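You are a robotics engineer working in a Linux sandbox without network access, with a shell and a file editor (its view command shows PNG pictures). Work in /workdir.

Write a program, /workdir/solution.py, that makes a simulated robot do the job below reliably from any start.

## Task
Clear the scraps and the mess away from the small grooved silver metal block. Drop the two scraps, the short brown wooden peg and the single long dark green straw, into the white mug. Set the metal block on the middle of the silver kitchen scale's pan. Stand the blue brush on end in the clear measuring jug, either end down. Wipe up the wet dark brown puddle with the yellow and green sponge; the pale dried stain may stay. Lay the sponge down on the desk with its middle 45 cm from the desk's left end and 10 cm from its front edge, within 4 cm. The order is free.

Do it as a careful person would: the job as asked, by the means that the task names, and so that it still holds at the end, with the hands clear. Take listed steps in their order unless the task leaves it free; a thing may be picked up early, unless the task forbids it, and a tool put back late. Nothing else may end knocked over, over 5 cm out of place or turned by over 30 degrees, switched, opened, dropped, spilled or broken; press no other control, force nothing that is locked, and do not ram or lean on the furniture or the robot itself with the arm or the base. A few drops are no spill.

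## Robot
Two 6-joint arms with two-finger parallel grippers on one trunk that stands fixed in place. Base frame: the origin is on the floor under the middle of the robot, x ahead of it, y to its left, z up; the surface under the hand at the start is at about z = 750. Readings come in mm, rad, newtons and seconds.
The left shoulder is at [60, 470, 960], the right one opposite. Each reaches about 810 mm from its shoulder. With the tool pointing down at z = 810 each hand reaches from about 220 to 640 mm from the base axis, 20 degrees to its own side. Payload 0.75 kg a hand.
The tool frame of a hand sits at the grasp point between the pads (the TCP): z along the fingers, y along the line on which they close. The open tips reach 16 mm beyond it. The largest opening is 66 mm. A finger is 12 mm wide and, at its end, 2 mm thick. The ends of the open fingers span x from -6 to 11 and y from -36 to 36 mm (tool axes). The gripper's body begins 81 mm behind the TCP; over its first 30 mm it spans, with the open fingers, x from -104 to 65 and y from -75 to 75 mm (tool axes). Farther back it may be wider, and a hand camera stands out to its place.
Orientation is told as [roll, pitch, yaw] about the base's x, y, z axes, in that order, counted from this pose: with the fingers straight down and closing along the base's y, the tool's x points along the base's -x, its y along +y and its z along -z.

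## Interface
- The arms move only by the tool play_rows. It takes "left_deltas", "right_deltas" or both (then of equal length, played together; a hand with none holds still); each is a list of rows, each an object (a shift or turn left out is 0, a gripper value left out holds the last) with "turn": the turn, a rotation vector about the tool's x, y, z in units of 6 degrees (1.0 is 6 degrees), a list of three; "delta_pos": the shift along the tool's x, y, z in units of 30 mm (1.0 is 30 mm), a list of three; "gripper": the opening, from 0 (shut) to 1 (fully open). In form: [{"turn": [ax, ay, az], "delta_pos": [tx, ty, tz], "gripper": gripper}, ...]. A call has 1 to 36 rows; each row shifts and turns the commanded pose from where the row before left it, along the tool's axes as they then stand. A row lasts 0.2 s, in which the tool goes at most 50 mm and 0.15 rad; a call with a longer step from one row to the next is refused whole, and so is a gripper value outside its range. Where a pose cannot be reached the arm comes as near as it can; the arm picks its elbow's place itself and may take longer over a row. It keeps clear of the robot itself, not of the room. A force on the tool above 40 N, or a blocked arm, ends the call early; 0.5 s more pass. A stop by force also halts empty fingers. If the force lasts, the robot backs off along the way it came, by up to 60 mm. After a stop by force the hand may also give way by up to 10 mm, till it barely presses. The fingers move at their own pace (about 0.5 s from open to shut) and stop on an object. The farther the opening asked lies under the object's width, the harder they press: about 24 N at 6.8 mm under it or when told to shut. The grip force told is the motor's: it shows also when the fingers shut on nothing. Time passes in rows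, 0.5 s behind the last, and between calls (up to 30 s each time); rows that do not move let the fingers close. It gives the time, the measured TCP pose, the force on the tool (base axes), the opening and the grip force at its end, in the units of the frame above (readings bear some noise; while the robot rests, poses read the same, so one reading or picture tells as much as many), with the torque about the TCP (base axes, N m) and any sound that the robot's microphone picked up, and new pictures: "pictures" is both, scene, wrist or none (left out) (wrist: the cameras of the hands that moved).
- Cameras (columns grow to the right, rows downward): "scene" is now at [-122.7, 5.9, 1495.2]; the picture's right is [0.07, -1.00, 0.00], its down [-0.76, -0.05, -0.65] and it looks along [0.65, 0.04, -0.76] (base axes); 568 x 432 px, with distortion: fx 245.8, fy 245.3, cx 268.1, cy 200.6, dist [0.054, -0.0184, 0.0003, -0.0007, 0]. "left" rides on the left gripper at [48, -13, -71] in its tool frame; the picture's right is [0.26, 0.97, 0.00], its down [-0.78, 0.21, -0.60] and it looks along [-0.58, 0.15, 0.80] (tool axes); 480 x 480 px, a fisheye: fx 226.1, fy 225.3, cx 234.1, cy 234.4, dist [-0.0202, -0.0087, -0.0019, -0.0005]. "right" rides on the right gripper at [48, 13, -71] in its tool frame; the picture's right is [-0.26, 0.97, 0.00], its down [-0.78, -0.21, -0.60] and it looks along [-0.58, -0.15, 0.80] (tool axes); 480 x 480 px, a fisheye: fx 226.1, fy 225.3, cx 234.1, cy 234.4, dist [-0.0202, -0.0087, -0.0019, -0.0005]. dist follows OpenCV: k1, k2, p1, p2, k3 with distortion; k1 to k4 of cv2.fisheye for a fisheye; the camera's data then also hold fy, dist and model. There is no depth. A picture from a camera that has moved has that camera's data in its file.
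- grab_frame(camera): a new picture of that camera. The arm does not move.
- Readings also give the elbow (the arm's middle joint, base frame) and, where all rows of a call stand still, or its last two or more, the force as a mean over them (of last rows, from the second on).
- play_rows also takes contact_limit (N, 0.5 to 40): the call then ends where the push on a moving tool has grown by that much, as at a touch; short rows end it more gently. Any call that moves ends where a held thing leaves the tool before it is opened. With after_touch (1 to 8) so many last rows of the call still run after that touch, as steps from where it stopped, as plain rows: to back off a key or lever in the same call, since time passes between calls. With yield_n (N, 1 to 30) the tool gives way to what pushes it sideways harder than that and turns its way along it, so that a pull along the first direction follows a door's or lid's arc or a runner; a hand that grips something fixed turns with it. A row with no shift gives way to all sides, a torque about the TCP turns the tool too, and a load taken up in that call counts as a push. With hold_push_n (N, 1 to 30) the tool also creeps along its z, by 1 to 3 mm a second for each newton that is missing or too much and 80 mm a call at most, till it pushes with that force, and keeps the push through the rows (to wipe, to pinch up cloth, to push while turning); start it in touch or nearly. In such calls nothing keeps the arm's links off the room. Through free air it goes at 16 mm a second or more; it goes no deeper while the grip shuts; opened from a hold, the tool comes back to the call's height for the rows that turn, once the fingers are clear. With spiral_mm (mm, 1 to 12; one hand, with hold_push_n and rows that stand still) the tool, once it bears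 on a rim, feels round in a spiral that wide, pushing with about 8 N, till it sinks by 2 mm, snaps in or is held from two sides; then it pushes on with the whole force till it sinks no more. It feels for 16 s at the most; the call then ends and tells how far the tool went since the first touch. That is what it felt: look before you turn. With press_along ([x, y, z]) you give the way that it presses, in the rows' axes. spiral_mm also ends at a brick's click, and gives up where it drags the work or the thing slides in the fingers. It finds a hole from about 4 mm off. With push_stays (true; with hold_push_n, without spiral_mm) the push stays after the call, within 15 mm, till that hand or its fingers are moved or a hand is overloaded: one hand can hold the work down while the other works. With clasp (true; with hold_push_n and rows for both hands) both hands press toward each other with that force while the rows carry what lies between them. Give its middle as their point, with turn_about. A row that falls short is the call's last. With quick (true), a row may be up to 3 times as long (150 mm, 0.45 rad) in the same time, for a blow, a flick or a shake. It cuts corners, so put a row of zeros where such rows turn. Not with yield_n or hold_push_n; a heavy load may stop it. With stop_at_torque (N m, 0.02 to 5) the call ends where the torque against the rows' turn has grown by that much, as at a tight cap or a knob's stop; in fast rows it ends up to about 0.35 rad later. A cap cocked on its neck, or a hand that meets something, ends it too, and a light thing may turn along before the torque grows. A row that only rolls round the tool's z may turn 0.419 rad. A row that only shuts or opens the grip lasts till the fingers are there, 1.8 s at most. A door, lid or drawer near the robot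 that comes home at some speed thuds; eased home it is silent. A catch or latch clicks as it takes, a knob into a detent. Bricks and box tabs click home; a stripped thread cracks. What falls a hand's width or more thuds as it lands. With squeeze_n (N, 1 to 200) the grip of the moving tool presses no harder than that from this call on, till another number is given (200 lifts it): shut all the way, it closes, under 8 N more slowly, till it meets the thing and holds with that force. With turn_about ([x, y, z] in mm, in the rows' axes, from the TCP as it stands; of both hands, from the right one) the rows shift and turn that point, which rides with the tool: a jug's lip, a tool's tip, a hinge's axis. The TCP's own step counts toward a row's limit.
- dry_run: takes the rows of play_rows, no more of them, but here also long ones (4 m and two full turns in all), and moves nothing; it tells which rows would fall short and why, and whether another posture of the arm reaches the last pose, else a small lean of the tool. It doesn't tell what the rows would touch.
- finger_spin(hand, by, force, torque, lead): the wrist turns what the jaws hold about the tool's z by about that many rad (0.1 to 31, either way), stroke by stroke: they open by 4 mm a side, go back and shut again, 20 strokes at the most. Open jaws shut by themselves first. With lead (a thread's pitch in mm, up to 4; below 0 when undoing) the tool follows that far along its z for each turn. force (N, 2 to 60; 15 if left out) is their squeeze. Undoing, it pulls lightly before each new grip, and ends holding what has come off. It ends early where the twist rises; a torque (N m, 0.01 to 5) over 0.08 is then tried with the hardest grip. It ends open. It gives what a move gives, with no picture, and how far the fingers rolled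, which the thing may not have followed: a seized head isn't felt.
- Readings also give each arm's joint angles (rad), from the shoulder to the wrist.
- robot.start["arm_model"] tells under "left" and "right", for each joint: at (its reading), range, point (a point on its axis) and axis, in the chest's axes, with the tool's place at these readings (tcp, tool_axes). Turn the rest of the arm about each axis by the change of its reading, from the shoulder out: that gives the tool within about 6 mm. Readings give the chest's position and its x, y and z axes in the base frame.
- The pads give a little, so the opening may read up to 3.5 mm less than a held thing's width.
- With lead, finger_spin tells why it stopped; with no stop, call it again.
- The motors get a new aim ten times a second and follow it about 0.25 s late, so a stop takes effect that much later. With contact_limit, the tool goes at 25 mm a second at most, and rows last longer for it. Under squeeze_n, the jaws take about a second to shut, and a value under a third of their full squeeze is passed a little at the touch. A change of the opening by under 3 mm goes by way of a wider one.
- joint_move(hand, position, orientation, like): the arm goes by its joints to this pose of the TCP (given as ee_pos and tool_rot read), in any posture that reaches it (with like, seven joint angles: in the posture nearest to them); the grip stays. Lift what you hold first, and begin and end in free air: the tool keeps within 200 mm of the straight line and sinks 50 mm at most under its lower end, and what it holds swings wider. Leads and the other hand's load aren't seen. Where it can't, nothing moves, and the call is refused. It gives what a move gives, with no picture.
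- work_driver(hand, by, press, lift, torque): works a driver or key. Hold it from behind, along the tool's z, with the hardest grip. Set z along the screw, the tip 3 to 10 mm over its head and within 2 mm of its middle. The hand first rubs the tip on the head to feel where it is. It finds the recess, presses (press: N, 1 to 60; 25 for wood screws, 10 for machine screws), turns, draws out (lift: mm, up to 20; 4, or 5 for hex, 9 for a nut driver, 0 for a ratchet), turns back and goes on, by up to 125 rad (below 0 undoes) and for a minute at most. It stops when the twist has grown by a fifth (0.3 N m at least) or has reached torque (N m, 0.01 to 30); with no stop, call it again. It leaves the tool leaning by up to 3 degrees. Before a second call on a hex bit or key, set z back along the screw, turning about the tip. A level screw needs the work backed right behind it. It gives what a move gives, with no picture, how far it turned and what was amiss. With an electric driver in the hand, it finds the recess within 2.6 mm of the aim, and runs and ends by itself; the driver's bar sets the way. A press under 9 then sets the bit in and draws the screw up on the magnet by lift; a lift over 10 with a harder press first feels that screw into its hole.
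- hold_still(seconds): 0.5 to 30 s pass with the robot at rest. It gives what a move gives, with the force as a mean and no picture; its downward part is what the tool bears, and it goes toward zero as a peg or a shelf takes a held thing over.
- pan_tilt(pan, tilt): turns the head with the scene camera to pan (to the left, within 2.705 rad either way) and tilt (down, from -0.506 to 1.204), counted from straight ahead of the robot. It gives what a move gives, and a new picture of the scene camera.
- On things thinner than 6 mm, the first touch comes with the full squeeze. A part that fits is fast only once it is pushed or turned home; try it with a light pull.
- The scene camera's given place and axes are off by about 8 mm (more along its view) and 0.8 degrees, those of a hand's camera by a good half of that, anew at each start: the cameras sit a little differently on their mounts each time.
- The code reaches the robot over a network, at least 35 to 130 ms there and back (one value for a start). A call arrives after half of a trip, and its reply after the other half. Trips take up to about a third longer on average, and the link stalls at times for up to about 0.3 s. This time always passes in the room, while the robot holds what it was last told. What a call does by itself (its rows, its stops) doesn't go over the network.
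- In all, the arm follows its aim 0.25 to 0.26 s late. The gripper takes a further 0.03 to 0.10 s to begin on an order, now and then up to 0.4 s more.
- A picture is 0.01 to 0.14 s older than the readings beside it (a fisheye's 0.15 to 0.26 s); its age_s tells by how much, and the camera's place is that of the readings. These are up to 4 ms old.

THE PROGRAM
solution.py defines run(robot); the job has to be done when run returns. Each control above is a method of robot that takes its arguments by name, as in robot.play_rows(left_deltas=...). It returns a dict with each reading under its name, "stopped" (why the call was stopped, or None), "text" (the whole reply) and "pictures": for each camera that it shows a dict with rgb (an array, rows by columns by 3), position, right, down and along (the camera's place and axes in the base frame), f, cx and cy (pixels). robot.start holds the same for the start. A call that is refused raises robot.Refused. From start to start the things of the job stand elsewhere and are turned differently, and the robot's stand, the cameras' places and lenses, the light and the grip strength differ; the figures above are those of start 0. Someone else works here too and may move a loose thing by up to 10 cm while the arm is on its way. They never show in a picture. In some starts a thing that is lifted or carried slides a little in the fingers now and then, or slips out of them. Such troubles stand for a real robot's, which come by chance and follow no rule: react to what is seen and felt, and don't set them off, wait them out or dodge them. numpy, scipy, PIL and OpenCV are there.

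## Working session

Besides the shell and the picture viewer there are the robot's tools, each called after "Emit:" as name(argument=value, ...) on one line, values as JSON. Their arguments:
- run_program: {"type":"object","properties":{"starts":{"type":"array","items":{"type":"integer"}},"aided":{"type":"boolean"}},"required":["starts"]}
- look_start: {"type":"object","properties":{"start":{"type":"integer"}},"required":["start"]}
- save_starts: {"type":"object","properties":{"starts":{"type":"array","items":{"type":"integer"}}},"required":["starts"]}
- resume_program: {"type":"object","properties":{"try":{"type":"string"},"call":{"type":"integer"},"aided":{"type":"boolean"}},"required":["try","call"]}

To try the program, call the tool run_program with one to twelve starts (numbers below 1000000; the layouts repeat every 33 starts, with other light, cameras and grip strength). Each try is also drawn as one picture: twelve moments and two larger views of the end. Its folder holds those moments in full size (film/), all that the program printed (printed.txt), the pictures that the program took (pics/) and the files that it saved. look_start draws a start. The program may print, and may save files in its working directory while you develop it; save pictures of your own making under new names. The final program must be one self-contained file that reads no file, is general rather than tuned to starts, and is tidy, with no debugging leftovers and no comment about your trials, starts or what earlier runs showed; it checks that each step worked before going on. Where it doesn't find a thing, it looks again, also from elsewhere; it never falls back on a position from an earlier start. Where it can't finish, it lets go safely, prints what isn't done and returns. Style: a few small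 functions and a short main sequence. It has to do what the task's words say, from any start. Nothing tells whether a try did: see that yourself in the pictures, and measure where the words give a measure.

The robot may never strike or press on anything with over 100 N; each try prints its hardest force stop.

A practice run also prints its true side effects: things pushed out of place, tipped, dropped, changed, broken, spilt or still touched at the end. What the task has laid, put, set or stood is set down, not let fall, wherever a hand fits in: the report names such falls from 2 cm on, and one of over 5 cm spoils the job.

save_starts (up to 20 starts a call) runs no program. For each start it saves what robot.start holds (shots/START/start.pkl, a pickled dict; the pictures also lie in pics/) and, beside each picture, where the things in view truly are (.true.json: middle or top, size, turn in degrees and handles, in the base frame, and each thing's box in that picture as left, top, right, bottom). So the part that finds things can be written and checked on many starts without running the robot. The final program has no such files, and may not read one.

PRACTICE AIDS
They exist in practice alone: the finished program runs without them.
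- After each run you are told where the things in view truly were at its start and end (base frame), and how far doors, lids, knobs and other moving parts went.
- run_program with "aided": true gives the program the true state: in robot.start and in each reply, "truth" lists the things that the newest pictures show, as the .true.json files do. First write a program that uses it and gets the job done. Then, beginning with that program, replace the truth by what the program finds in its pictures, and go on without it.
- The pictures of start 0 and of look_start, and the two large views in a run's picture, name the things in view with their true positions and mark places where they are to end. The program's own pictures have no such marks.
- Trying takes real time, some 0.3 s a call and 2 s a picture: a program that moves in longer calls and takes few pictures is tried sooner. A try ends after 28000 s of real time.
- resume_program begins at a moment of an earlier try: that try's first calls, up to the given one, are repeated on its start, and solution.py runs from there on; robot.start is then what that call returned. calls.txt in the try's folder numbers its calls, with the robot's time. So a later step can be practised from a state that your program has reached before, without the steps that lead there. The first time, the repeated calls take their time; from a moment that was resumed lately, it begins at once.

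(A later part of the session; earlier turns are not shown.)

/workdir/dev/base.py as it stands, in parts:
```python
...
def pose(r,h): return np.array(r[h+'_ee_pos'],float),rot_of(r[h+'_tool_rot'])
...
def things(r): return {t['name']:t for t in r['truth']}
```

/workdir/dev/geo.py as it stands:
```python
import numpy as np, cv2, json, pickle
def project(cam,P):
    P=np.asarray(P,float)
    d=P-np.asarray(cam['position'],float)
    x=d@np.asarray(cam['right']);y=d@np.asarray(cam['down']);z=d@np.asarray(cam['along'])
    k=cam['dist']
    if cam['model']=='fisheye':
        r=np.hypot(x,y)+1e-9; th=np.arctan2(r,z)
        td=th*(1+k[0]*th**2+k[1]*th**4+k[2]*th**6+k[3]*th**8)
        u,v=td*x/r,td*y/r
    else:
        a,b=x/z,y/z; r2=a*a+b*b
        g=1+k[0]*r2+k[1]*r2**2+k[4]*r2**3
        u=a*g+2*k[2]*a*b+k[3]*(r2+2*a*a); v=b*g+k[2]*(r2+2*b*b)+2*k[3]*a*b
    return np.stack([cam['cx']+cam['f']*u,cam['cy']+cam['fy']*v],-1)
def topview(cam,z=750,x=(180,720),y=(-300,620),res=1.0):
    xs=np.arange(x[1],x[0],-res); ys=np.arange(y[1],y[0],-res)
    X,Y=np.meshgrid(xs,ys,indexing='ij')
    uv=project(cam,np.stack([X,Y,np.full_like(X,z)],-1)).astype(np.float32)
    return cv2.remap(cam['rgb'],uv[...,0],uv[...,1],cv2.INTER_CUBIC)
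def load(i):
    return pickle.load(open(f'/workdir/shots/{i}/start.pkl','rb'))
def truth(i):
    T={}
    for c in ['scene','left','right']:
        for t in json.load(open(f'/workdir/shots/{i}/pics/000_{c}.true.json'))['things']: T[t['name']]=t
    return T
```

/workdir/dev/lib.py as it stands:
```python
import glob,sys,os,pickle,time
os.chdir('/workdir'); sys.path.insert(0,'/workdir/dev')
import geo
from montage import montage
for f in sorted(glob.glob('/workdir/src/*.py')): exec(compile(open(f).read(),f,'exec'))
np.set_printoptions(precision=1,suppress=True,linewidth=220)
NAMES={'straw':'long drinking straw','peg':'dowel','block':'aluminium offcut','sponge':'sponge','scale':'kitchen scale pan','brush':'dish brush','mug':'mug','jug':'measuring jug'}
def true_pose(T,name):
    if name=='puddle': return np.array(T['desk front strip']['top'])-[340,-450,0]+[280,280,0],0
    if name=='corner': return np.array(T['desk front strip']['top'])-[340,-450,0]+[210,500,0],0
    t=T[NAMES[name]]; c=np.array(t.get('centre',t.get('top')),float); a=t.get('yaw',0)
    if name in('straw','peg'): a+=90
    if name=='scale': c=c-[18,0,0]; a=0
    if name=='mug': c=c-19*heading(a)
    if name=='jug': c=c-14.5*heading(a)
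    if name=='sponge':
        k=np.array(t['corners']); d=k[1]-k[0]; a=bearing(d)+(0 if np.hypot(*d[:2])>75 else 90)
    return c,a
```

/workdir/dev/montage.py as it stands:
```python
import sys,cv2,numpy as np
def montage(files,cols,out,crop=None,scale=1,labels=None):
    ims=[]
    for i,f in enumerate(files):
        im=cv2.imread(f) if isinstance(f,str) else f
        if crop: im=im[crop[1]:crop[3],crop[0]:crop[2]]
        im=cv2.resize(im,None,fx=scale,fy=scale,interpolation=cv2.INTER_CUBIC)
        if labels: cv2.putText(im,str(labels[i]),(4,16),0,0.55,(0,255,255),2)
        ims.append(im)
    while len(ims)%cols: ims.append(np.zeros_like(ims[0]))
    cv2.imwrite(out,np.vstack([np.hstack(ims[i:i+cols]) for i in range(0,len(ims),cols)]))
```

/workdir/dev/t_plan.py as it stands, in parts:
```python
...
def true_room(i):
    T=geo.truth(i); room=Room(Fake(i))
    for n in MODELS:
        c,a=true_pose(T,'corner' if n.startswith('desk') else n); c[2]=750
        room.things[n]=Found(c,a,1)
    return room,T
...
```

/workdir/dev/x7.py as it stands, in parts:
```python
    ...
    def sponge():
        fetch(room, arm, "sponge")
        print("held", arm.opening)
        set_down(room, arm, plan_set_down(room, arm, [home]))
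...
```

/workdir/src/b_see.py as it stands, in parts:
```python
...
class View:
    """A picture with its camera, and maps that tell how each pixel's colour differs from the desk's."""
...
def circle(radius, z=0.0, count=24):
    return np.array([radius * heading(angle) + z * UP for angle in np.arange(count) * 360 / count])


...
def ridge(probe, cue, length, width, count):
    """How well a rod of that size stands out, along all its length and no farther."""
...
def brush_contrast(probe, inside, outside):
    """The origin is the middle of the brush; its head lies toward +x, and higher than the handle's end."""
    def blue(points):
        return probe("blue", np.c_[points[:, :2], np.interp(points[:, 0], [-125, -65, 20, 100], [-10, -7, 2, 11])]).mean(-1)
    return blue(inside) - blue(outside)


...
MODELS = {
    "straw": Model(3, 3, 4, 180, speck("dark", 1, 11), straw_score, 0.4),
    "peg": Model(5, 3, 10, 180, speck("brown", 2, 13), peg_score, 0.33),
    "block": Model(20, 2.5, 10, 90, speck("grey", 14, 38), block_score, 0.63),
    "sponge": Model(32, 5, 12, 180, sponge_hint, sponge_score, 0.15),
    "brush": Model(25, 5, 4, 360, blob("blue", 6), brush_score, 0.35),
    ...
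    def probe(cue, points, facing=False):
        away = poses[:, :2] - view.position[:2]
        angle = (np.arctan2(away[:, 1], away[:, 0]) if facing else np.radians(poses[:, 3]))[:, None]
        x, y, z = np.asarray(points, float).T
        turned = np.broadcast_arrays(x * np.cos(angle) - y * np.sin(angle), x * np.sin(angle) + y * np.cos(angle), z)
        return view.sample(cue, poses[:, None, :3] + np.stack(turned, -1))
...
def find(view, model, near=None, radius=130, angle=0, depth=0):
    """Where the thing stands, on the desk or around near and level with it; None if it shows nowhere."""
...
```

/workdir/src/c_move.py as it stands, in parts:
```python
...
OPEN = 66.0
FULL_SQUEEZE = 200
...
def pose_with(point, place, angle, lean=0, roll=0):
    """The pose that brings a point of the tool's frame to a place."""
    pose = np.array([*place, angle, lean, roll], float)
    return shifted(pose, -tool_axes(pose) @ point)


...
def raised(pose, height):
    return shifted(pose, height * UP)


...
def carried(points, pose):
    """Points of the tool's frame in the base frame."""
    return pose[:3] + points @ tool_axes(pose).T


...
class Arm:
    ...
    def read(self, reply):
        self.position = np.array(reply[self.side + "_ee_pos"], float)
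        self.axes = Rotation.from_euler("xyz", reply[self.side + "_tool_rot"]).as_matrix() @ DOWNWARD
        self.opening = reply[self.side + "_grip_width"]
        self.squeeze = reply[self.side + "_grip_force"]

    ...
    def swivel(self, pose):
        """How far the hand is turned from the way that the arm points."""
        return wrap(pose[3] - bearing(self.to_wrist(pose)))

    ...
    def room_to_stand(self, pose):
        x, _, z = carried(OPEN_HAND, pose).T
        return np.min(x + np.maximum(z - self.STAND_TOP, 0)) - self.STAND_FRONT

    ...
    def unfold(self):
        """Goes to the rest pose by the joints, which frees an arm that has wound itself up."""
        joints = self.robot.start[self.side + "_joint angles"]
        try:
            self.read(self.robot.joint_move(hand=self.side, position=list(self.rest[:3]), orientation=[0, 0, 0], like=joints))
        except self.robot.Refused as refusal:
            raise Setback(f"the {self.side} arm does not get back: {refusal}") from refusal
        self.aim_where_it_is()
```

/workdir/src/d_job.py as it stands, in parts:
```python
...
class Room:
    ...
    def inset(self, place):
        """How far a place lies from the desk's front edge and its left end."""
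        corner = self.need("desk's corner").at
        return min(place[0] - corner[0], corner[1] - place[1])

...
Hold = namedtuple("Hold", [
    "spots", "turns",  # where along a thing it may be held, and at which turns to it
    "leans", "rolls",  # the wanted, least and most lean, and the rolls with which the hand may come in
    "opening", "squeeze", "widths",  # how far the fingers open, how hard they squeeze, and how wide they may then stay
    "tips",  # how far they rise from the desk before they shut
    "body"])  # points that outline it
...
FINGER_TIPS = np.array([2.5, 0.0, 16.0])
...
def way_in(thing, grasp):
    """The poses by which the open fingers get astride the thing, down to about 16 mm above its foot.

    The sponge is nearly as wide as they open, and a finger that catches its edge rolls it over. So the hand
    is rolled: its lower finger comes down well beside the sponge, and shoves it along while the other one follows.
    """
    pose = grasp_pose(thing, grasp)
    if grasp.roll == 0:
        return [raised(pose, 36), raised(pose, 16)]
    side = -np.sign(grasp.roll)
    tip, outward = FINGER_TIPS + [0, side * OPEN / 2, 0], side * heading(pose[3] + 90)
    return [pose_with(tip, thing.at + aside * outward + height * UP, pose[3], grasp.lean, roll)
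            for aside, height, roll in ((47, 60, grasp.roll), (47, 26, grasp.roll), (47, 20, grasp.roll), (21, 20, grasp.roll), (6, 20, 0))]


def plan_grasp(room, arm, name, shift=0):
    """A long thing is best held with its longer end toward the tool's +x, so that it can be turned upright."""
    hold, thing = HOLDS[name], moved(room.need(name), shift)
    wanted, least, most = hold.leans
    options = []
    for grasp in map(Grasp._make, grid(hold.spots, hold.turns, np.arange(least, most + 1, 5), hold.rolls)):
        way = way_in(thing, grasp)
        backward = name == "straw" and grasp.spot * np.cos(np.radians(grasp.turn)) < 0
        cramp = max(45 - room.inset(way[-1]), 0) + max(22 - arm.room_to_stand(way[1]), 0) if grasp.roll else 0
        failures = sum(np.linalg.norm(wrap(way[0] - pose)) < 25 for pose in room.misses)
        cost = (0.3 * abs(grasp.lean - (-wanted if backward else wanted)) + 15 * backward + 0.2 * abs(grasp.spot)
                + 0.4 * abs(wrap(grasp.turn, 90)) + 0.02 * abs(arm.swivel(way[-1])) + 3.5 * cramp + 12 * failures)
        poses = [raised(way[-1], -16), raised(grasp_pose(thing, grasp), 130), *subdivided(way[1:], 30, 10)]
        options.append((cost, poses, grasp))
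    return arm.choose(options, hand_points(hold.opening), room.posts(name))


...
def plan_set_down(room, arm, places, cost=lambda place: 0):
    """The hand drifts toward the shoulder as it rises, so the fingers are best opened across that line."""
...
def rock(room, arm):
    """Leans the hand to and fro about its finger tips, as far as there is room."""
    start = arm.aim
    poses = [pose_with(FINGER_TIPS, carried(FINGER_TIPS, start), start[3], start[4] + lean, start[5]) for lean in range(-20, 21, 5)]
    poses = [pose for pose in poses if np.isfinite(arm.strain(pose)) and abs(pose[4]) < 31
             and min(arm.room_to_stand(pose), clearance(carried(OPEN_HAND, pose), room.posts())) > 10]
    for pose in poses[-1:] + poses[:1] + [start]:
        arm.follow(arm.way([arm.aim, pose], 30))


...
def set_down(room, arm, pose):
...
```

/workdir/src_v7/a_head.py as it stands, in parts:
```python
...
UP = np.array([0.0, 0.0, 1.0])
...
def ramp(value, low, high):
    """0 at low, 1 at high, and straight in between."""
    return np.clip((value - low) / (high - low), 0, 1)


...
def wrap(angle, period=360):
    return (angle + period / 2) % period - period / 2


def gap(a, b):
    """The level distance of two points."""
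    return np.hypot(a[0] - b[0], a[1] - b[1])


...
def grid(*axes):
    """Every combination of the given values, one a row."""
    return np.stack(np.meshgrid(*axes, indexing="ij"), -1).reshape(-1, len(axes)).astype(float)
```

```bash
cd /workdir && cp -r src src_v8 && awk 'length>122{print FILENAME": "FNR": "length": "$0}' src/*.py; cat dev/t_wipe.py; sed -n 1,200p dev/fake.py
```

```text
src/b_see.py: 28: 124:             "wet": ramp(red - green, 0.2, 0.4) * ramp(cool, -0.2, -0.5) * ramp(light, -0.3, -0.5) * ramp(red, -1.35, -1.05),
src/b_see.py: 120: 131:     return ridge(probe, "dark", 123, 5, 20) * ramp(probe("dark", grid(np.linspace(-55, 55, 6), [-12, 12], [0])).mean(-1), 0.6, 0.3)
src/b_see.py: 182: 124:         return probe("blue", np.c_[points[:, :2], np.interp(points[:, 0], [-125, -65, 20, 100], [-10, -7, 2, 11])]).mean(-1)
src/b_see.py: 208: 125:     return (probe("grey", np.vstack([circle(38), circle(36)])) - probe("grey", np.vstack([circle(40), circle(43)]))).mean(-1)
src/b_see.py: 242: 124:         return ramp(probe("cool", circle(1, count=16)[4:13] * [10 + margin, 22 + margin, 0] - [8, 0, 0]), 0.2, 0.9).mean(-1)
src/c_move.py: 47: 129:     return np.vstack([fingers, grid([-35, 28], [-75, -50, -25, 0, 25, 50, 75], [-77]), grid([-104, -70], [-22, 22], [-81, -125]),
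src/c_move.py: 271: 126:             self.read(self.robot.joint_move(hand=self.side, position=list(self.rest[:3]), orientation=[0, 0, 0], like=joints))
src/d_job.py: 33: 124:     """10 cm from the front edge and 45 cm from the left end, less the 7 mm by which the models misplace sponge and edge."""
src/d_job.py: 117: 127:     "block": Hold([0], grid(range(0, 360, 90), [-20, -10, 0, 10, 20]).sum(1), (0, -20, 25), [0], 60, FULL_SQUEEZE, (33, 42), 3,
src/d_job.py: 122: 123:     "sponge": Hold([0], [0, 180], (0, -20, 20), [-28, 28], OPEN, 10, (28, 52), 12, grid([-45, 0, 45], [-30, 30], [0, 32])),
src/d_job.py: 124: 129:                   [(x, 0, np.interp(x, [-125, -65, 20, 100], [15, 18, 27, 36])) for x in range(-125, 120, 12)] + [(125, 0, 21)]),
src/d_job.py: 150: 140:             for aside, height, roll in ((47, 60, grasp.roll), (47, 26, grasp.roll), (47, 20, grasp.roll), (21, 20, grasp.roll), (6, 20, 0))]
src/d_job.py: 237: 126:             options.append((cost(place) + 0.4 * abs(wrap(swivel, 180)) + 0.02 * abs(swivel), [pose, raised(pose, 100)], None))
src/d_job.py: 253: 132:     poses = [pose_with(FINGER_TIPS, carried(FINGER_TIPS, start), start[3], start[4] + lean, start[5]) for lean in range(-20, 21, 5)]
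src/d_job.py: 261: 124:     """The sponge may stay wedged between the open fingers, so they rock to work it loose, and then feel for it above it."""
src/d_job.py: 312: 129:         arm, merit = max(((arm, plan_grasp(room, arm, name).merit) for arm in (room.left, room.right)), key=lambda pair: pair[1])
src/d_job.py: 420: 124:         poses = [pose_with(FINGER_TIPS, sponge.at + way * across + 44 * UP, sponge.angle + turn, lean) for way in (-42, 25)]
src/d_job.py: 466: 130:         options.append((2 * len(ends) + cramp + 0.1 * turn + 0.5 * abs(righting) + 0.02 * abs(arm.swivel(poses[0])), ends, poses))
src/d_job.py: 505: 124:     """Hangs the brush over the jug, following that if it has been moved; gives the pose that stands it on the jug's bottom.
exec(open('/workdir/dev/lib.py').read())
from t_plan import true_room
import lib
G=lib.__dict__
class Done(Exception): pass
for i in range(33):
    room=true_room(i)[0]; arm=room.left
    for n in ('peg','straw','block','brush'): room.things.pop(n)
    room.things['standing brush']=room.things['jug']
    c=true_pose(geo.truth(i),'puddle')[0]; W=grid(np.arange(-27,28,3),np.arange(-27,28,3),[0]); room.wet=W[np.hypot(*W[:,:2].T)<27]+[c[0],c[1],750]
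    p=G['plan_grasp'](room,arm,'sponge'); g=p.detail; th=room.things.pop('sponge'); out=f'{i:2d} grasp {p.merit:.0f} lean {g.lean:.0f} |'
    for lean in (-20,0,20):
        pose=G['grasp_pose'](th,g._replace(lean=lean)); arm.picked_at=raised(pose,12); arm.load=(placed(HOLDS['sponge'].body,th)-arm.picked_at[:3])@tool_axes(pose); arm.opening=36
        old=arm.choose
        def ch(o,s,ps):
            global out
            r=old(o,s,ps); d=r.poses[0]-r.detail[1]; out+=f' m {r.merit:.0f} room {min(clearance(carried(s,q),ps) for q in r.poses):.0f} stand {min(arm.room_to_stand(q) for q in r.poses):.0f} {"len" if abs(wrap(bearing(d)-r.poses[0][3],180))<5 else "   "} {r.poses[0][3]:.0f}|'; raise Done
        arm.choose=ch
        try: G['wipe'](room,arm)
        except Done: pass
        del arm.choose
    print(out)
"""kinematic dry test of the whole flow on true layouts"""
from lib import *
from kin import Kin
from t_plan import true_room,true_posts
import lib
G=lib.__dict__
class Fake:
    class Refused(Exception): pass
    def __init__(s,i):
        s.i=i; s.start=geo.load(i); s.K={h:Kin(s.start,h) for h in('left','right')}; s.q={h:s.K[h].at.copy() for h in s.K}
        s.P={h:(np.array(s.start[h+'_ee_pos']),Rotation.from_euler('xyz',s.start[h+'_tool_rot']).as_matrix()@np.diag([-1.,1,-1])) for h in s.K}
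        s.w={h:66. for h in s.K}; s.held={h:None for h in s.K}; s.log=[]; s.n=0; s.t=0; s.room=None
        s.world={n:t for n,t in true_room(i)[0].things.items()}; s.wet=True; s.margin=(999,); s.rate=(0,); s.near=(999,)
    def reply(s,text=''):
        r={'text':text,'stopped':None,'pictures':{k:None for k in('scene','left','right')}}; s.n+=1
        for h in s.K:
            r[h+'_ee_pos']=s.P[h][0].copy(); r[h+'_tool_rot']=Rotation.from_matrix(s.P[h][1]@np.diag([-1.,1,-1])).as_euler('xyz'); r[h+'_grip_width']=s.w[h]; r[h+'_grip_force']=(8 if s.held[h]=='sponge' else 33) if s.held[h] else 0
        return r
    def pan_tilt(s,**k): return s.reply()
    grab_frame=hold_still=pan_tilt
    def play_rows(s,hold_push_n=None,squeeze_n=None,press_along=None,**k):
        h=list(k)[0].split('_')[0]; rows=k[h+'_deltas']; assert 1<=len(rows)<=36; arm=getattr(s.room,h); s.t+=.5+.2*len(rows)
        for row in rows:
            p,R=s.P[h]; d=np.array(row.get('delta_pos',[0,0,0]))*30; w=np.radians(np.array(row.get('turn',[0,0,0]))*6)
            assert np.linalg.norm(d)<=50 and np.linalg.norm(w)<=.15
            p=p+R@d; R=R@Rotation.from_rotvec(w).as_matrix()
            if hold_push_n:
                low=(p+np.vstack([FINGER_TIPS,arm.load])@R.T)[:,2].min()-(768 if np.abs(p-s.world['scale'].at)[:2].max()<80 else 750)
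                if s.w[h]==0: low-=MODELS[s.drag].height; s.world[s.drag]=moved(s.world[s.drag],R@d*[1,1,0])
                p=p-UP*np.clip(low,0,.4*hold_push_n)
                if s.held[h]=='sponge' and d.any(): s.wet=False
            q,e=s.K[h].ik(p,R,s.q[h]); m=np.degrees(np.minimum(q-s.K[h].rng[:,0],s.K[h].rng[:,1]-q))
            s.margin=min(s.margin,(round(m.min()),int(m.argmin())+1,s.n,s.held[h] or '-')); s.rate=max(s.rate,(round(np.degrees(abs(q-s.q[h]).max())),s.n,s.held[h] or '-'))
            if e>2: s.log.append(f'ik{s.n}:{e:.0f}')
            s.q[h]=q; s.P[h]=(p,R)
            if 'gripper' in row:
                if row['gripper']==0 and arm.held=='sponge' and p[2]>810: s.w[h]=0
                elif row['gripper']==0 and not arm.held: s.w[h]=0; s.drag=min(('block','sponge'),key=lambda n:gap(s.world[n].at,p)); s.log.append(f'drag{s.n} '+s.drag)
                elif row['gripper']==0:
                    n=min((n for n in HOLDS if n in s.world),key=lambda n:gap(placed([-85*(n=='brush'),0,0],s.world[n]),p)); s.held[h]=n; s.w[h]=np.mean(HOLDS[n].widths); t=s.world.pop(n); s.was=(moved(t,-R[:,1]*((t.at-p)@R[:,1])*[1,1,0]),p,R)
                else:
                    s.w[h]=row['gripper']*66; n=s.held[h]; s.held[h]=None
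                    if n:
                        t,p0,R0=s.was; at=p+R@R0.T@(t.at-p0); a=bearing(R@R0.T@heading(t.angle))
                        if n=='brush' and p[2]>850: s.world['standing brush']=s.world['jug']._replace(angle=s.i*77)
                        elif p[2]<825: s.world[n]=Found(np.array([*at[:2],768 if at[2]>760 else 750]),a,1)
        return s.reply()
def go(i):
    F=Fake(i); names={id(m):n for n,m in MODELS.items()}; names.update({id(CLOSE_MODELS['peg']):'peg',id(CLOSE_MODELS['sponge']):'sponge',id(SPONGE_ON_EDGE):'none',id(BLOCK_ON_PAN):'block',id(BRUSH_HANDLE):'brush',id(BRUSH_IN_JUG):'standing brush',id(MUG_FROM_ABOVE):'mug',id(MUG_FROM_CLOSE):'mug'})
    def find(view,model,near=None,*a,**k):
        if id(model) not in names: return Found(np.array(near),0,1)
        return F.world.get(names[id(model)])
    G['find']=find; G['View']=lambda p:None; G['sponge_share']=lambda v:1/(1+F.P['left'][0][2]+F.P['right'][0][2]-1780)**2; G['Arm'].look=lambda s:F.pan_tilt()
    c=true_pose(geo.truth(i),'puddle')[0]; W=grid(np.arange(-27,28,3),np.arange(-27,28,3),[0]); W=W[np.hypot(*W[:,:2].T)<27]+[c[0],c[1],750]
    G['wet_places']=lambda v:W if F.wet else NOTHING
    G['print']=lambda *a:F.log.append(f'#{F.n} '+' '.join(map(str,a)))
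    R0=G.setdefault('Room0',G['Room'])
    def mk(robot): F.room=R0(robot); return F.room
    G['Room']=mk; t=time.time(); G['run'](F); G['Room']=R0
    return f'{i:2d} calls {F.n} t {F.t:.0f} cpu {time.time()-t:.0f} margin {F.margin} rate {F.rate} {F.log[:5]}'
if __name__=='__main__':
    from multiprocessing import Pool
    with Pool(2) as p:
        for l in p.imap(go,[int(a) for a in sys.argv[1:]] or range(33)): print(l,flush=True)
```

```bash
cd /workdir && time python dev/t_wipe.py 2>&1 | cut -c1-170
```

```text
 0 grasp 40 lean 5 | m 14 room 12 stand 9     90| m 35 room 26 stand 12     -180| m 36 room 32 stand 10     15|
 1 grasp 42 lean -10 | m 33 room 32 stand 20     -180| m 30 room 14 stand 81     -30| m 35 room 32 stand 73     0|
 2 grasp 49 lean 0 | m 22 room 20 stand 9     90| m 32 room 23 stand 12     -180| m 35 room 40 stand 23     0|
 3 grasp -71 lean -5 | m 38 room 37 stand 10     -165| m 33 room 20 stand 61     -180| m 45 room 37 stand 60     15|
 4 grasp 47 lean 0 | m 22 room 17 stand 10     -165| m 29 room 14 stand 106     0| m 28 room 17 stand 60     15|
 5 grasp 33 lean 10 | m 12 room 14 stand 31 len 90| m 30 room 14 stand 22     -45| m 28 room 27 stand 18     -30|
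 6 grasp 47 lean -5 | m 46 room 66 stand 45     -45| m 46 room 76 stand 22     -45| m 44 room 78 stand 19     -120|
 7 grasp 30 lean -15 | m 17 room 12 stand 9     90| m 37 room 28 stand 12     -180| m 33 room 31 stand 26     15|
 8 grasp 39 lean 15 | m 25 room 23 stand 9     90| m 40 room 31 stand 12     -180| m 37 room 30 stand 26     15|
 9 grasp 48 lean -5 | m -13 room 10 stand -5     -180| m 29 room 14 stand 41     -15| m 20 room 15 stand 23     0|
10 grasp 49 lean 0 | m 12 room 10 stand 20     -180| m 30 room 14 stand 81     -30| m 20 room 13 stand 68     -30|
11 grasp 29 lean -15 | m -28 room -6 stand 53     -15| m 15 room 7 stand 41     -15| m 7 room 7 stand 10     15|
12 grasp 46 lean -10 | m 46 room 54 stand 25     -60| m 46 room 70 stand 22     -45| m 44 room 71 stand 19     -120|
13 grasp 28 lean -20 | m 12 room 31 stand -5     -180| m 29 room 14 stand 41     -15| m 40 room 35 stand 23     0|
14 grasp 47 lean 0 | m 12 room 11 stand 25 len 75| m 30 room 14 stand 22     -45| m 26 room 25 stand 18     -30|
15 grasp 11 lean 15 | m 39 room 40 stand 10     -150| m 43 room 33 stand 50     -165| m 44 room 40 stand 53     30|
16 grasp 36 lean -20 | m -19 room -0 stand 31 len -90| m 17 room 7 stand 56     0| m 2 room 7 stand 10     15|
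17 grasp 47 lean 5 | m 9 room 12 stand 21 len -75| m 30 room 14 stand 31     -30| m 35 room 37 stand 23     0|
18 grasp 49 lean 0 | m 22 room 20 stand 9     90| m 39 room 29 stand 12     -180| m 36 room 34 stand 10     15|
19 grasp -24 lean 10 | m -23 room -0 stand 31 len 90| m 27 room 12 stand 56     0| m 1 room 7 stand 40     0|
20 grasp 46 lean 0 | m 46 room 33 stand 25     -60| m 46 room 37 stand 22     -45| m 44 room 38 stand 19     -120|
21 grasp 45 lean -10 | m 17 room 12 stand 9     90| m 37 room 28 stand 12     -180| m 33 room 31 stand 26     15|
22 grasp -115 lean -20 | m 30 room 20 stand 9     -90| m 39 room 37 stand 12     -180| m 36 room 30 stand 18     30|
23 grasp 47 lean 5 | m 34 room 33 stand 34     -165| m 33 room 20 stand 50     -165| m 36 room 38 stand 60     15|
24 grasp 35 lean 5 | m 39 room 36 stand 9     -90| m 40 room 49 stand 12     -180| m 42 room 29 stand 50     -165|
25 grasp 45 lean 10 | m 32 room 23 stand 9     -90| m 40 room 36 stand 12     -180| m 39 room 31 stand 18     30|
26 grasp 50 lean 0 | m 42 room 40 stand 13     75| m 44 room 29 stand 31     -30| m 41 room 27 stand 19     -120|
27 grasp 29 lean -20 | m 31 room 21 stand 9     -90| m 31 room 22 stand 11     -180| m 40 room 39 stand 23     0|
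28 grasp 50 lean 0 | m -23 room 7 stand -5     -180| m 26 room 11 stand 56     0| m 17 room 11 stand 23     0|
29 grasp 38 lean 5 | m 39 room 44 stand 9     -90| m 41 room 25 stand 31     -30| m 43 room 34 stand 42     -150|
30 grasp 34 lean -20 | m -23 room -0 stand 31 len 90| m 20 room 8 stand 56     0| m -8 room 4 stand 40     0|
31 grasp 32 lean -5 | m 14 room 16 stand 31 len 90| m 30 room 14 stand 22     -45| m 30 room 29 stand 18     -30|
32 grasp 29 lean -15 | m -9 room 5 stand 31 len -90| m 29 room 14 stand 41     -15| m 23 room 17 stand 10     15|
real	0m16.424s
user	0m16.527s
sys	0m0.088s
```

```bash
cd /workdir && cat > dev/t_lean.py <<'E'
exec(open('/workdir/dev/lib.py').read())
from t_plan import true_room
import lib
G=lib.__dict__
H=G['HOLDS']; h0=H['sponge']
for i in (1,5,7,8,11,12,13,15,16,21,25,27,30,32):
    room=true_room(i)[0]; arm=room.left
    for n in ('peg','straw','block','brush'): room.things.pop(n)
    room.things['standing brush']=room.things['jug']
    out=f'{i:2d} at {room.things["sponge"].at[:2].round()} ang {room.things["sponge"].angle:.0f} '
    for lean in range(-20,21,5):
        H['sponge']=h0._replace(leans=(lean,lean,lean))
        p=G['plan_grasp'](room,arm,'sponge'); out+=f'| {lean}: {p.merit:.0f} '
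    print(out)
E
python dev/t_lean.py
```

```text
 1 at [565. 389.] ang 199 | -20: -38 | -15: 41 | -10: 45 | -5: 43 | 0: 37 | 5: 32 | 10: 23 | 15: 10 | 20: -14 
 5 at [436. 465.] ang 156 | -20: 21 | -15: 20 | -10: 21 | -5: 25 | 0: 32 | 5: 35 | 10: 36 | 15: 32 | 20: -inf 
 7 at [472. 483.] ang 183 | -20: 35 | -15: 35 | -10: 32 | -5: 29 | 0: 23 | 5: 18 | 10: 15 | 15: 3 | 20: -19 
 8 at [488. 364.] ang 246 | -20: 44 | -15: 36 | -10: 23 | -5: 7 | 0: 13 | 5: 29 | 10: 37 | 15: 43 | 20: 42 
11 at [514. 393.] ang 113 | -20: 33 | -15: 33 | -10: 30 | -5: 19 | 0: 5 | 5: 1 | 10: 14 | 15: 26 | 20: 32 
12 at [333. 397.] ang 233 | -20: 49 | -15: 49 | -10: 49 | -5: 44 | 0: 37 | 5: 42 | 10: 2 | 15: 6 | 20: 14 
13 at [424. 388.] ang 210 | -20: 34 | -15: 32 | -10: 23 | -5: 7 | 0: -7 | 5: -23 | 10: -42 | 15: -44 | 20: -28 
15 at [393. 423.] ang 195 | -20: -44 | -15: -38 | -10: -31 | -5: -22 | 0: -12 | 5: -0 | 10: 9 | 15: 16 | 20: -inf 
16 at [424. 510.] ang 138 | -20: 42 | -15: 39 | -10: 33 | -5: 31 | 0: 29 | 5: 30 | 10: 35 | 15: 37 | 20: 38 
21 at [432. 467.] ang 100 | -20: 48 | -15: 48 | -10: 48 | -5: 41 | 0: 33 | 5: 33 | 10: 41 | 15: 48 | 20: 48 
25 at [359. 453.] ang 96 | -20: 39 | -15: 43 | -10: 47 | -5: 45 | 0: 38 | 5: 42 | 10: 48 | 15: 48 | 20: 48 
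27 at [505. 396.] ang 190 | -20: 35 | -15: 32 | -10: 26 | -5: 12 | 0: -3 | 5: -21 | 10: -40 | 15: -60 | 20: -89 
30 at [278. 442.] ang 261 | -20: 40 | -15: 35 | -10: 28 | -5: 20 | 0: 15 | 5: 21 | 10: 32 | 15: 36 | 20: 36 
32 at [281. 406.] ang 222 | -20: 34 | -15: 34 | -10: 30 | -5: -12 | 0: -12 | 5: -10 | 10: -14 | 15: -14 | 20: -8 
```

```bash
cd /workdir && python - <<'E'
import re
def sub(path, old, new):
    s=open(path).read(); assert s.count(old)==1,(path,old,s.count(old)); open(path,'w').write(s.replace(old,new))
B,C,D='src/b_see.py','src/c_move.py','src/d_job.py'
sub(B,'''            "wet": ramp(red - green, 0.2, 0.4) * ramp(cool, -0.2, -0.5) * ramp(light, -0.3, -0.5) * ramp(red, -1.35, -1.05),
''','''            "wet": (ramp(red - green, 0.2, 0.4) * ramp(cool, -0.2, -0.5)
                    * ramp(light, -0.3, -0.5) * ramp(red, -1.35, -1.05)),
''')
sub(B,'''    return ridge(probe, "dark", 123, 5, 20) * ramp(probe("dark", grid(np.linspace(-55, 55, 6), [-12, 12], [0])).mean(-1), 0.6, 0.3)
''','''    beside = probe("dark", grid(np.linspace(-55, 55, 6), [-12, 12], [0])).mean(-1)
    return ridge(probe, "dark", 123, 5, 20) * ramp(beside, 0.6, 0.3)
''')
sub(B,'''        return probe("blue", np.c_[points[:, :2], np.interp(points[:, 0], [-125, -65, 20, 100], [-10, -7, 2, 11])]).mean(-1)
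''','''        heights = np.interp(points[:, 0], [-125, -65, 20, 100], [-10, -7, 2, 11])
        return probe("blue", np.c_[points[:, :2], heights]).mean(-1)
''')
sub(B,'''    return (probe("grey", np.vstack([circle(38), circle(36)])) - probe("grey", np.vstack([circle(40), circle(43)]))).mean(-1)
''','''    rim, around = np.vstack([circle(38), circle(36)]), np.vstack([circle(40), circle(43)])
    return (probe("grey", rim) - probe("grey", around)).mean(-1)
''')
sub(B,'''        return ramp(probe("cool", circle(1, count=16)[4:13] * [10 + margin, 22 + margin, 0] - [8, 0, 0]), 0.2, 0.9).mean(-1)
''','''        arc = circle(1, count=16)[4:13] * [10 + margin, 22 + margin, 0] - [8, 0, 0]
        return ramp(probe("cool", arc), 0.2, 0.9).mean(-1)
''')
sub(C,'''    return np.vstack([fingers, grid([-35, 28], [-75, -50, -25, 0, 25, 50, 75], [-77]), grid([-104, -70], [-22, 22], [-81, -125]),
                      grid([65], [-28, 0, 28], [-64, -90]), circle(50, -130, 8), circle(45, -200, 8)])
''','''    rail = grid([-35, 28], [-75, -50, -25, 0, 25, 50, 75], [-77])
    return np.vstack([fingers, rail, grid([-104, -70], [-22, 22], [-81, -125]), grid([65], [-28, 0, 28], [-64, -90]),
                      circle(50, -130, 8), circle(45, -200, 8)])
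''')
sub(C,'''        joints = self.robot.start[self.side + "_joint angles"]
        try:
            self.read(self.robot.joint_move(hand=self.side, position=list(self.rest[:3]), orientation=[0, 0, 0], like=joints))
''','''        position, joints = list(self.rest[:3]), self.robot.start[self.side + "_joint angles"]
        try:
            self.read(self.robot.joint_move(hand=self.side, position=position, orientation=[0, 0, 0], like=joints))
''')
sub(D,'''    """10 cm from the front edge and 45 cm from the left end, less the 7 mm by which the models misplace sponge and edge."""
''','''    """10 cm from the front edge and 45 cm from the left end, less 7 mm by which the models misplace sponge and edge."""
''')
sub(D,'''    "block": Hold([0], grid(range(0, 360, 90), [-20, -10, 0, 10, 20]).sum(1), (0, -20, 25), [0], 60, FULL_SQUEEZE, (33, 42), 3,
                  grid([-19, 19], [-19, 19], [0, 20])),
''','''    "block": Hold([0], grid(range(0, 360, 90), [-20, -10, 0, 10, 20]).sum(1), (0, -20, 25), [0],
                  60, FULL_SQUEEZE, (33, 42), 3, grid([-19, 19], [-19, 19], [0, 20])),
''')
sub(D,'''    "sponge": Hold([0], [0, 180], (0, -20, 20), [-28, 28], OPEN, 10, (28, 52), 12, grid([-45, 0, 45], [-30, 30], [0, 32])),
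''','''    "sponge": Hold([0], [0, 180], (5, -20, 20), [-28, 28], OPEN, 10, (28, 52), 12,
                   grid([-45, 0, 45], [-30, 30], [0, 32])),
''')
sub(D,'''                  [(x, 0, np.interp(x, [-125, -65, 20, 100], [15, 18, 27, 36])) for x in range(-125, 120, 12)] + [(125, 0, 21)]),
''','''                  [(x, 0, np.interp(x, [-125, -65, 20, 100], [15, 18, 27, 36])) for x in range(-125, 120, 12)]
                  + [(125, 0, 21)]),
''')
sub(D,'''    return [pose_with(tip, thing.at + aside * outward + height * UP, pose[3], grasp.lean, roll)
            for aside, height, roll in ((47, 60, grasp.roll), (47, 26, grasp.roll), (47, 20, grasp.roll), (21, 20, grasp.roll), (6, 20, 0))]
''','''    return [pose_with(tip, thing.at + aside * outward + height * UP, pose[3], grasp.lean, share * grasp.roll)
            for aside, height, share in ((47, 60, 1), (47, 26, 1), (47, 20, 1), (21, 20, 1), (6, 20, 0))]
''')
sub(D,'''        cramp = max(45 - room.inset(way[-1]), 0) + max(22 - arm.room_to_stand(way[1]), 0) if grasp.roll else 0
        failures = sum(np.linalg.norm(wrap(way[0] - pose)) < 25 for pose in room.misses)
        cost = (0.3 * abs(grasp.lean - (-wanted if backward else wanted)) + 15 * backward + 0.2 * abs(grasp.spot)
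                + 0.4 * abs(wrap(grasp.turn, 90)) + 0.02 * abs(arm.swivel(way[-1])) + 3.5 * cramp + 12 * failures)
''','''        slant = abs(grasp.lean - (-wanted if backward else wanted))
        failures = sum(np.linalg.norm(wrap(way[0] - pose)) < 25 for pose in room.misses)
        cost = (0.3 * slant + 15 * backward + 0.2 * abs(grasp.spot) + 0.4 * abs(wrap(grasp.turn, 90))
                + 0.02 * abs(arm.swivel(way[-1])) + 12 * failures)
        if name == "sponge":
            cost += 0.4 * slant + 3.5 * (max(45 - room.inset(way[-1]), 0) + max(22 - arm.room_to_stand(way[1]), 0))
''')
sub(D,'''            options.append((cost(place) + 0.4 * abs(wrap(swivel, 180)) + 0.02 * abs(swivel), [pose, raised(pose, 100)], None))
''','''            awkward = 0.4 * abs(wrap(swivel, 180)) + 0.02 * abs(swivel)
            options.append((cost(place) + awkward, [pose, raised(pose, 100)], None))
''')
sub(D,'''    start = arm.aim
    poses = [pose_with(FINGER_TIPS, carried(FINGER_TIPS, start), start[3], start[4] + lean, start[5]) for lean in range(-20, 21, 5)]
''','''    start, tips = arm.aim, carried(FINGER_TIPS, arm.aim)
    poses = [pose_with(FINGER_TIPS, tips, start[3], start[4] + lean, start[5]) for lean in range(-20, 21, 5)]
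''')
sub(D,'''    """The sponge may stay wedged between the open fingers, so they rock to work it loose, and then feel for it above it."""
''','''    """The sponge may stay wedged between the open fingers, so they rock it loose, and then feel whether it came up."""
''')
sub(D,'''        arm, merit = max(((arm, plan_grasp(room, arm, name).merit) for arm in (room.left, room.right)), key=lambda pair: pair[1])
''','''        merits = {arm: plan_grasp(room, arm, name).merit for arm in (room.left, room.right)}
        arm, merit = max(merits.items(), key=lambda pair: pair[1])
''')
sub(D,'''        poses = [pose_with(FINGER_TIPS, sponge.at + way * across + 44 * UP, sponge.angle + turn, lean) for way in (-42, 25)]
''','''        poses = [pose_with(FINGER_TIPS, sponge.at + way * across + 44 * UP, sponge.angle + turn, lean)
                 for way in (-42, 25)]
''')
sub(D,'''        options.append((2 * len(ends) + cramp + 0.1 * turn + 0.5 * abs(righting) + 0.02 * abs(arm.swivel(poses[0])), ends, poses))
''','''        cost = 2 * len(ends) + cramp + 0.1 * turn + 0.5 * abs(righting) + 0.02 * abs(arm.swivel(poses[0]))
        options.append((cost, ends, poses))
''')
sub(D,'''    """Hangs the brush over the jug, following that if it has been moved; gives the pose that stands it on the jug's bottom.
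''','''    """Hangs the brush over the jug, following that if it has been moved; gives the pose that stands it on the bottom.
''')
E
awk 'length>120{print FILENAME": "FNR": "length": "$0}' src/*.py; cat dev/lib.py | head -30; python dev/t_wipe.py 2>&1 | cut -c1-22 | paste - - - ; python dev/fake.py | cut -c1-150 | awk '{print $1,$3,$NF, $(NF-3)}' | paste - - - -
```

```text
src/b_see.py: 112: 122:         return middle - np.maximum(*(probe(cue, grid(along, [across + y], [0])) for y in (-width / 2 - 5, width / 2 + 5)))
src/b_see.py: 197: 122:     head = brush_contrast(probe, circle(15, count=10) + [102, 0, 0], circle(28, count=10)[np.arange(-3, 4)] + [102, 0, 0])
src/c_move.py: 113: 122:         """How far the wrist is bent, how far the forearm is twisted to bend it that way, and how far the hand is spun."""
src/c_move.py: 123: 121:         """The nearest pose that doesn't overstretch, overbend or overwind the arm, and is clear of the robot's stand."""
src/d_job.py: 183: 121:     The hand leans otherwise than it reads, so the thing seems to drift as the hand comes down; that drift is carried on.
src/d_job.py: 327: 121:     """Picks a thing up; if this arm can't get at it well, the other one first brings it to a free place between them."""
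src/d_job.py: 335: 121:         set_down(room, other, plan_set_down(room, other, places, lambda place: 0.4 * max(gap(place, arm.shoulder), 540)))
src/d_job.py: 464: 122:     """Presses the sponge down a little and rubs it over the main cluster of wet places, broadside on if there is room."""
import glob,sys,os,pickle,time
os.chdir('/workdir'); sys.path.insert(0,'/workdir/dev')
import geo
from montage import montage
for f in sorted(glob.glob('/workdir/src/*.py')): exec(compile(open(f).read(),f,'exec'))
np.set_printoptions(precision=1,suppress=True,linewidth=220)
NAMES={'straw':'long drinking straw','peg':'dowel','block':'aluminium offcut','sponge':'sponge','scale':'kitchen scale pan','brush':'dish brush','mug':'mug','jug':'measuring jug'}
def true_pose(T,name):
    if name=='puddle': return np.array(T['desk front strip']['top'])-[340,-450,0]+[280,280,0],0
    if name=='corner': return np.array(T['desk front strip']['top'])-[340,-450,0]+[210,500,0],0
    t=T[NAMES[name]]; c=np.array(t.get('centre',t.get('top')),float); a=t.get('yaw',0)
    if name in('straw','peg'): a+=90
    if name=='scale': c=c-[18,0,0]; a=0
    if name=='mug': c=c-19*heading(a)
    if name=='jug': c=c-14.5*heading(a)
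    if name=='sponge':
        k=np.array(t['corners']); d=k[1]-k[0]; a=bearing(d)+(0 if np.hypot(*d[:2])>75 else 90)
    return c,a
 0 grasp 42 lean 5 | m	 1 grasp 36 lean -5 | 	 2 grasp 48 lean 5 | m
 3 grasp -75 lean 5 | 	 4 grasp 44 lean 5 | m	 5 grasp 35 lean 5 | m
 6 grasp 48 lean 5 | m	 7 grasp 22 lean -5 | 	 8 grasp 36 lean 15 | 
 9 grasp 42 lean -5 | 	10 grasp 45 lean 0 | m	11 grasp 22 lean 20 | 
12 grasp 42 lean 5 | m	13 grasp 18 lean -15 |	14 grasp 47 lean 5 | m
15 grasp 9 lean 15 | m	16 grasp 31 lean 10 | 	17 grasp 49 lean 5 | m
18 grasp 46 lean 0 | m	19 grasp -23 lean 5 | 	20 grasp 43 lean 5 | m
21 grasp 41 lean 15 | 	22 grasp -120 lean 0 |	23 grasp 49 lean 5 | m
24 grasp 36 lean 5 | m	25 grasp 45 lean 10 | 	26 grasp 50 lean 5 | m
27 grasp 18 lean -15 |	28 grasp 50 lean 5 | m	29 grasp 40 lean 5 | m
30 grasp 29 lean 15 | 	31 grasp 28 lean 0 | m	32 grasp 20 lean -10 |
0 182 done.'] 'straw')	1 185 done.'] '-')	2 183 done.'] 'straw')	3 195 done.'] sponge',
4 183 done.'] '-')	5 207 done.'] 'straw')	6 208 done.'] '-')	7 208 done.'] '-')
8 184 done.'] 'straw')	9 183 done.'] '-')	10 208 done.'] '-')	11 208 done.'] '-')
12 182 done.'] '-')	13 181 done.'] '-')	14 208 done.'] 'straw')	15 208 done.'] '-')
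16 208 done.'] 'sponge')	17 182 done.'] '-')	18 183 done.'] '-')	19 220 done.'] sponge',
20 182 done.'] '-')	21 208 done.'] 'sponge')	22 218 done.'] sponge',	23 208 done.'] '-')
24 183 done.'] '-')	25 180 done.'] 'straw')	26 210 done.'] '-')	27 183 done.'] '-')
28 181 done.'] 'straw')	29 183 done.'] '-')	30 207 done.'] 'sponge')	31 208 done.'] '-')
32 208 done.'] '-')			
```

```bash
cd /workdir && python - <<'E'
def sub(path, old, new):
    s=open(path).read(); assert s.count(old)==1,(path,old,s.count(old)); open(path,'w').write(s.replace(old,new))
B,C,D='src/b_see.py','src/c_move.py','src/d_job.py'
sub(B,'''        return middle - np.maximum(*(probe(cue, grid(along, [across + y], [0])) for y in (-width / 2 - 5, width / 2 + 5)))
''','''        flanks = (probe(cue, grid(along, [across + y], [0])) for y in (-width / 2 - 5, width / 2 + 5))
        return middle - np.maximum(*flanks)
''')
sub(B,'''    head = brush_contrast(probe, circle(15, count=10) + [102, 0, 0], circle(28, count=10)[np.arange(-3, 4)] + [102, 0, 0])
''','''    disc, around = circle(15, count=10), circle(28, count=10)[np.arange(-3, 4)]
    head = brush_contrast(probe, disc + [102, 0, 0], around + [102, 0, 0])
''')
sub(C,'"""How far the wrist is bent, how far the forearm is twisted to bend it that way, and how far the hand is spun."""','"""How far the wrist is bent, the forearm twisted to bend it that way, and the hand spun."""')
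sub(C,'''doesn't overstretch, overbend or overwind the arm, and is clear of the robot's stand."""''','''doesn't overstretch, overbend or overwind the arm, and clears the robot's stand."""''')
sub(D,'so the thing seems to drift as the hand comes down; that drift is carried on.','so the thing seems to drift as the hand sinks; that drift is carried on.')
sub(D,'''if this arm can't get at it well, the other one first brings it to a free place between them."""''','''if this arm can't get at it well, the other first brings it to a free place between them."""''')
sub(D,'''        set_down(room, other, plan_set_down(room, other, places, lambda place: 0.4 * max(gap(place, arm.shoulder), 540)))
''','''        pose = plan_set_down(room, other, places, lambda place: 0.4 * max(gap(place, arm.shoulder), 540))
        set_down(room, other, pose)
''')
sub(D,'rubs it over the main cluster of wet places, broadside on if there is room."""','rubs it over the main wet cluster, broadside on if there is room."""')
E
awk 'length>120{print FILENAME": "FNR": "length": "$0}' src/*.py; python dev/fake.py 5 19 | cut -c1-150; python - <<'E'
exec(open('/workdir/dev/lib.py').read())
for i in (0,7,21):
    v=View(geo.load(i)['pictures']['scene'])
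    print(i,{n:(lambda f:f and round(float(f.score),2))(find(v,m)) for n,m in MODELS.items()})
E
sh dev/build.sh
```

```text
 5 calls 207 t 317 cpu 5 margin (10, 2, 37, '-') rate (13, 93, 'straw') ['#207 All done.']
19 calls 220 t 346 cpu 7 margin (11, 5, 143, '-') rate (13, 28, '-') ['drag151 sponge', '#220 All done.']
0 {'straw': 0.54, 'peg': 0.46, 'block': 0.83, 'sponge': 0.35, 'brush': 0.73, 'scale': 0.47, 'mug': 0.23, 'jug': 0.48, "desk's corner": 0.68}
7 {'straw': 0.71, 'peg': 0.45, 'block': 0.91, 'sponge': 0.36, 'brush': 0.83, 'scale': 0.47, 'mug': 0.15, 'jug': 0.51, "desk's corner": 0.84}
21 {'straw': 0.53, 'peg': 0.44, 'block': 0.88, 'sponge': 0.37, 'brush': 0.76, 'scale': 0.43, 'mug': 0.13, 'jug': 0.43, "desk's corner": 0.81}
1293 solution.py
```

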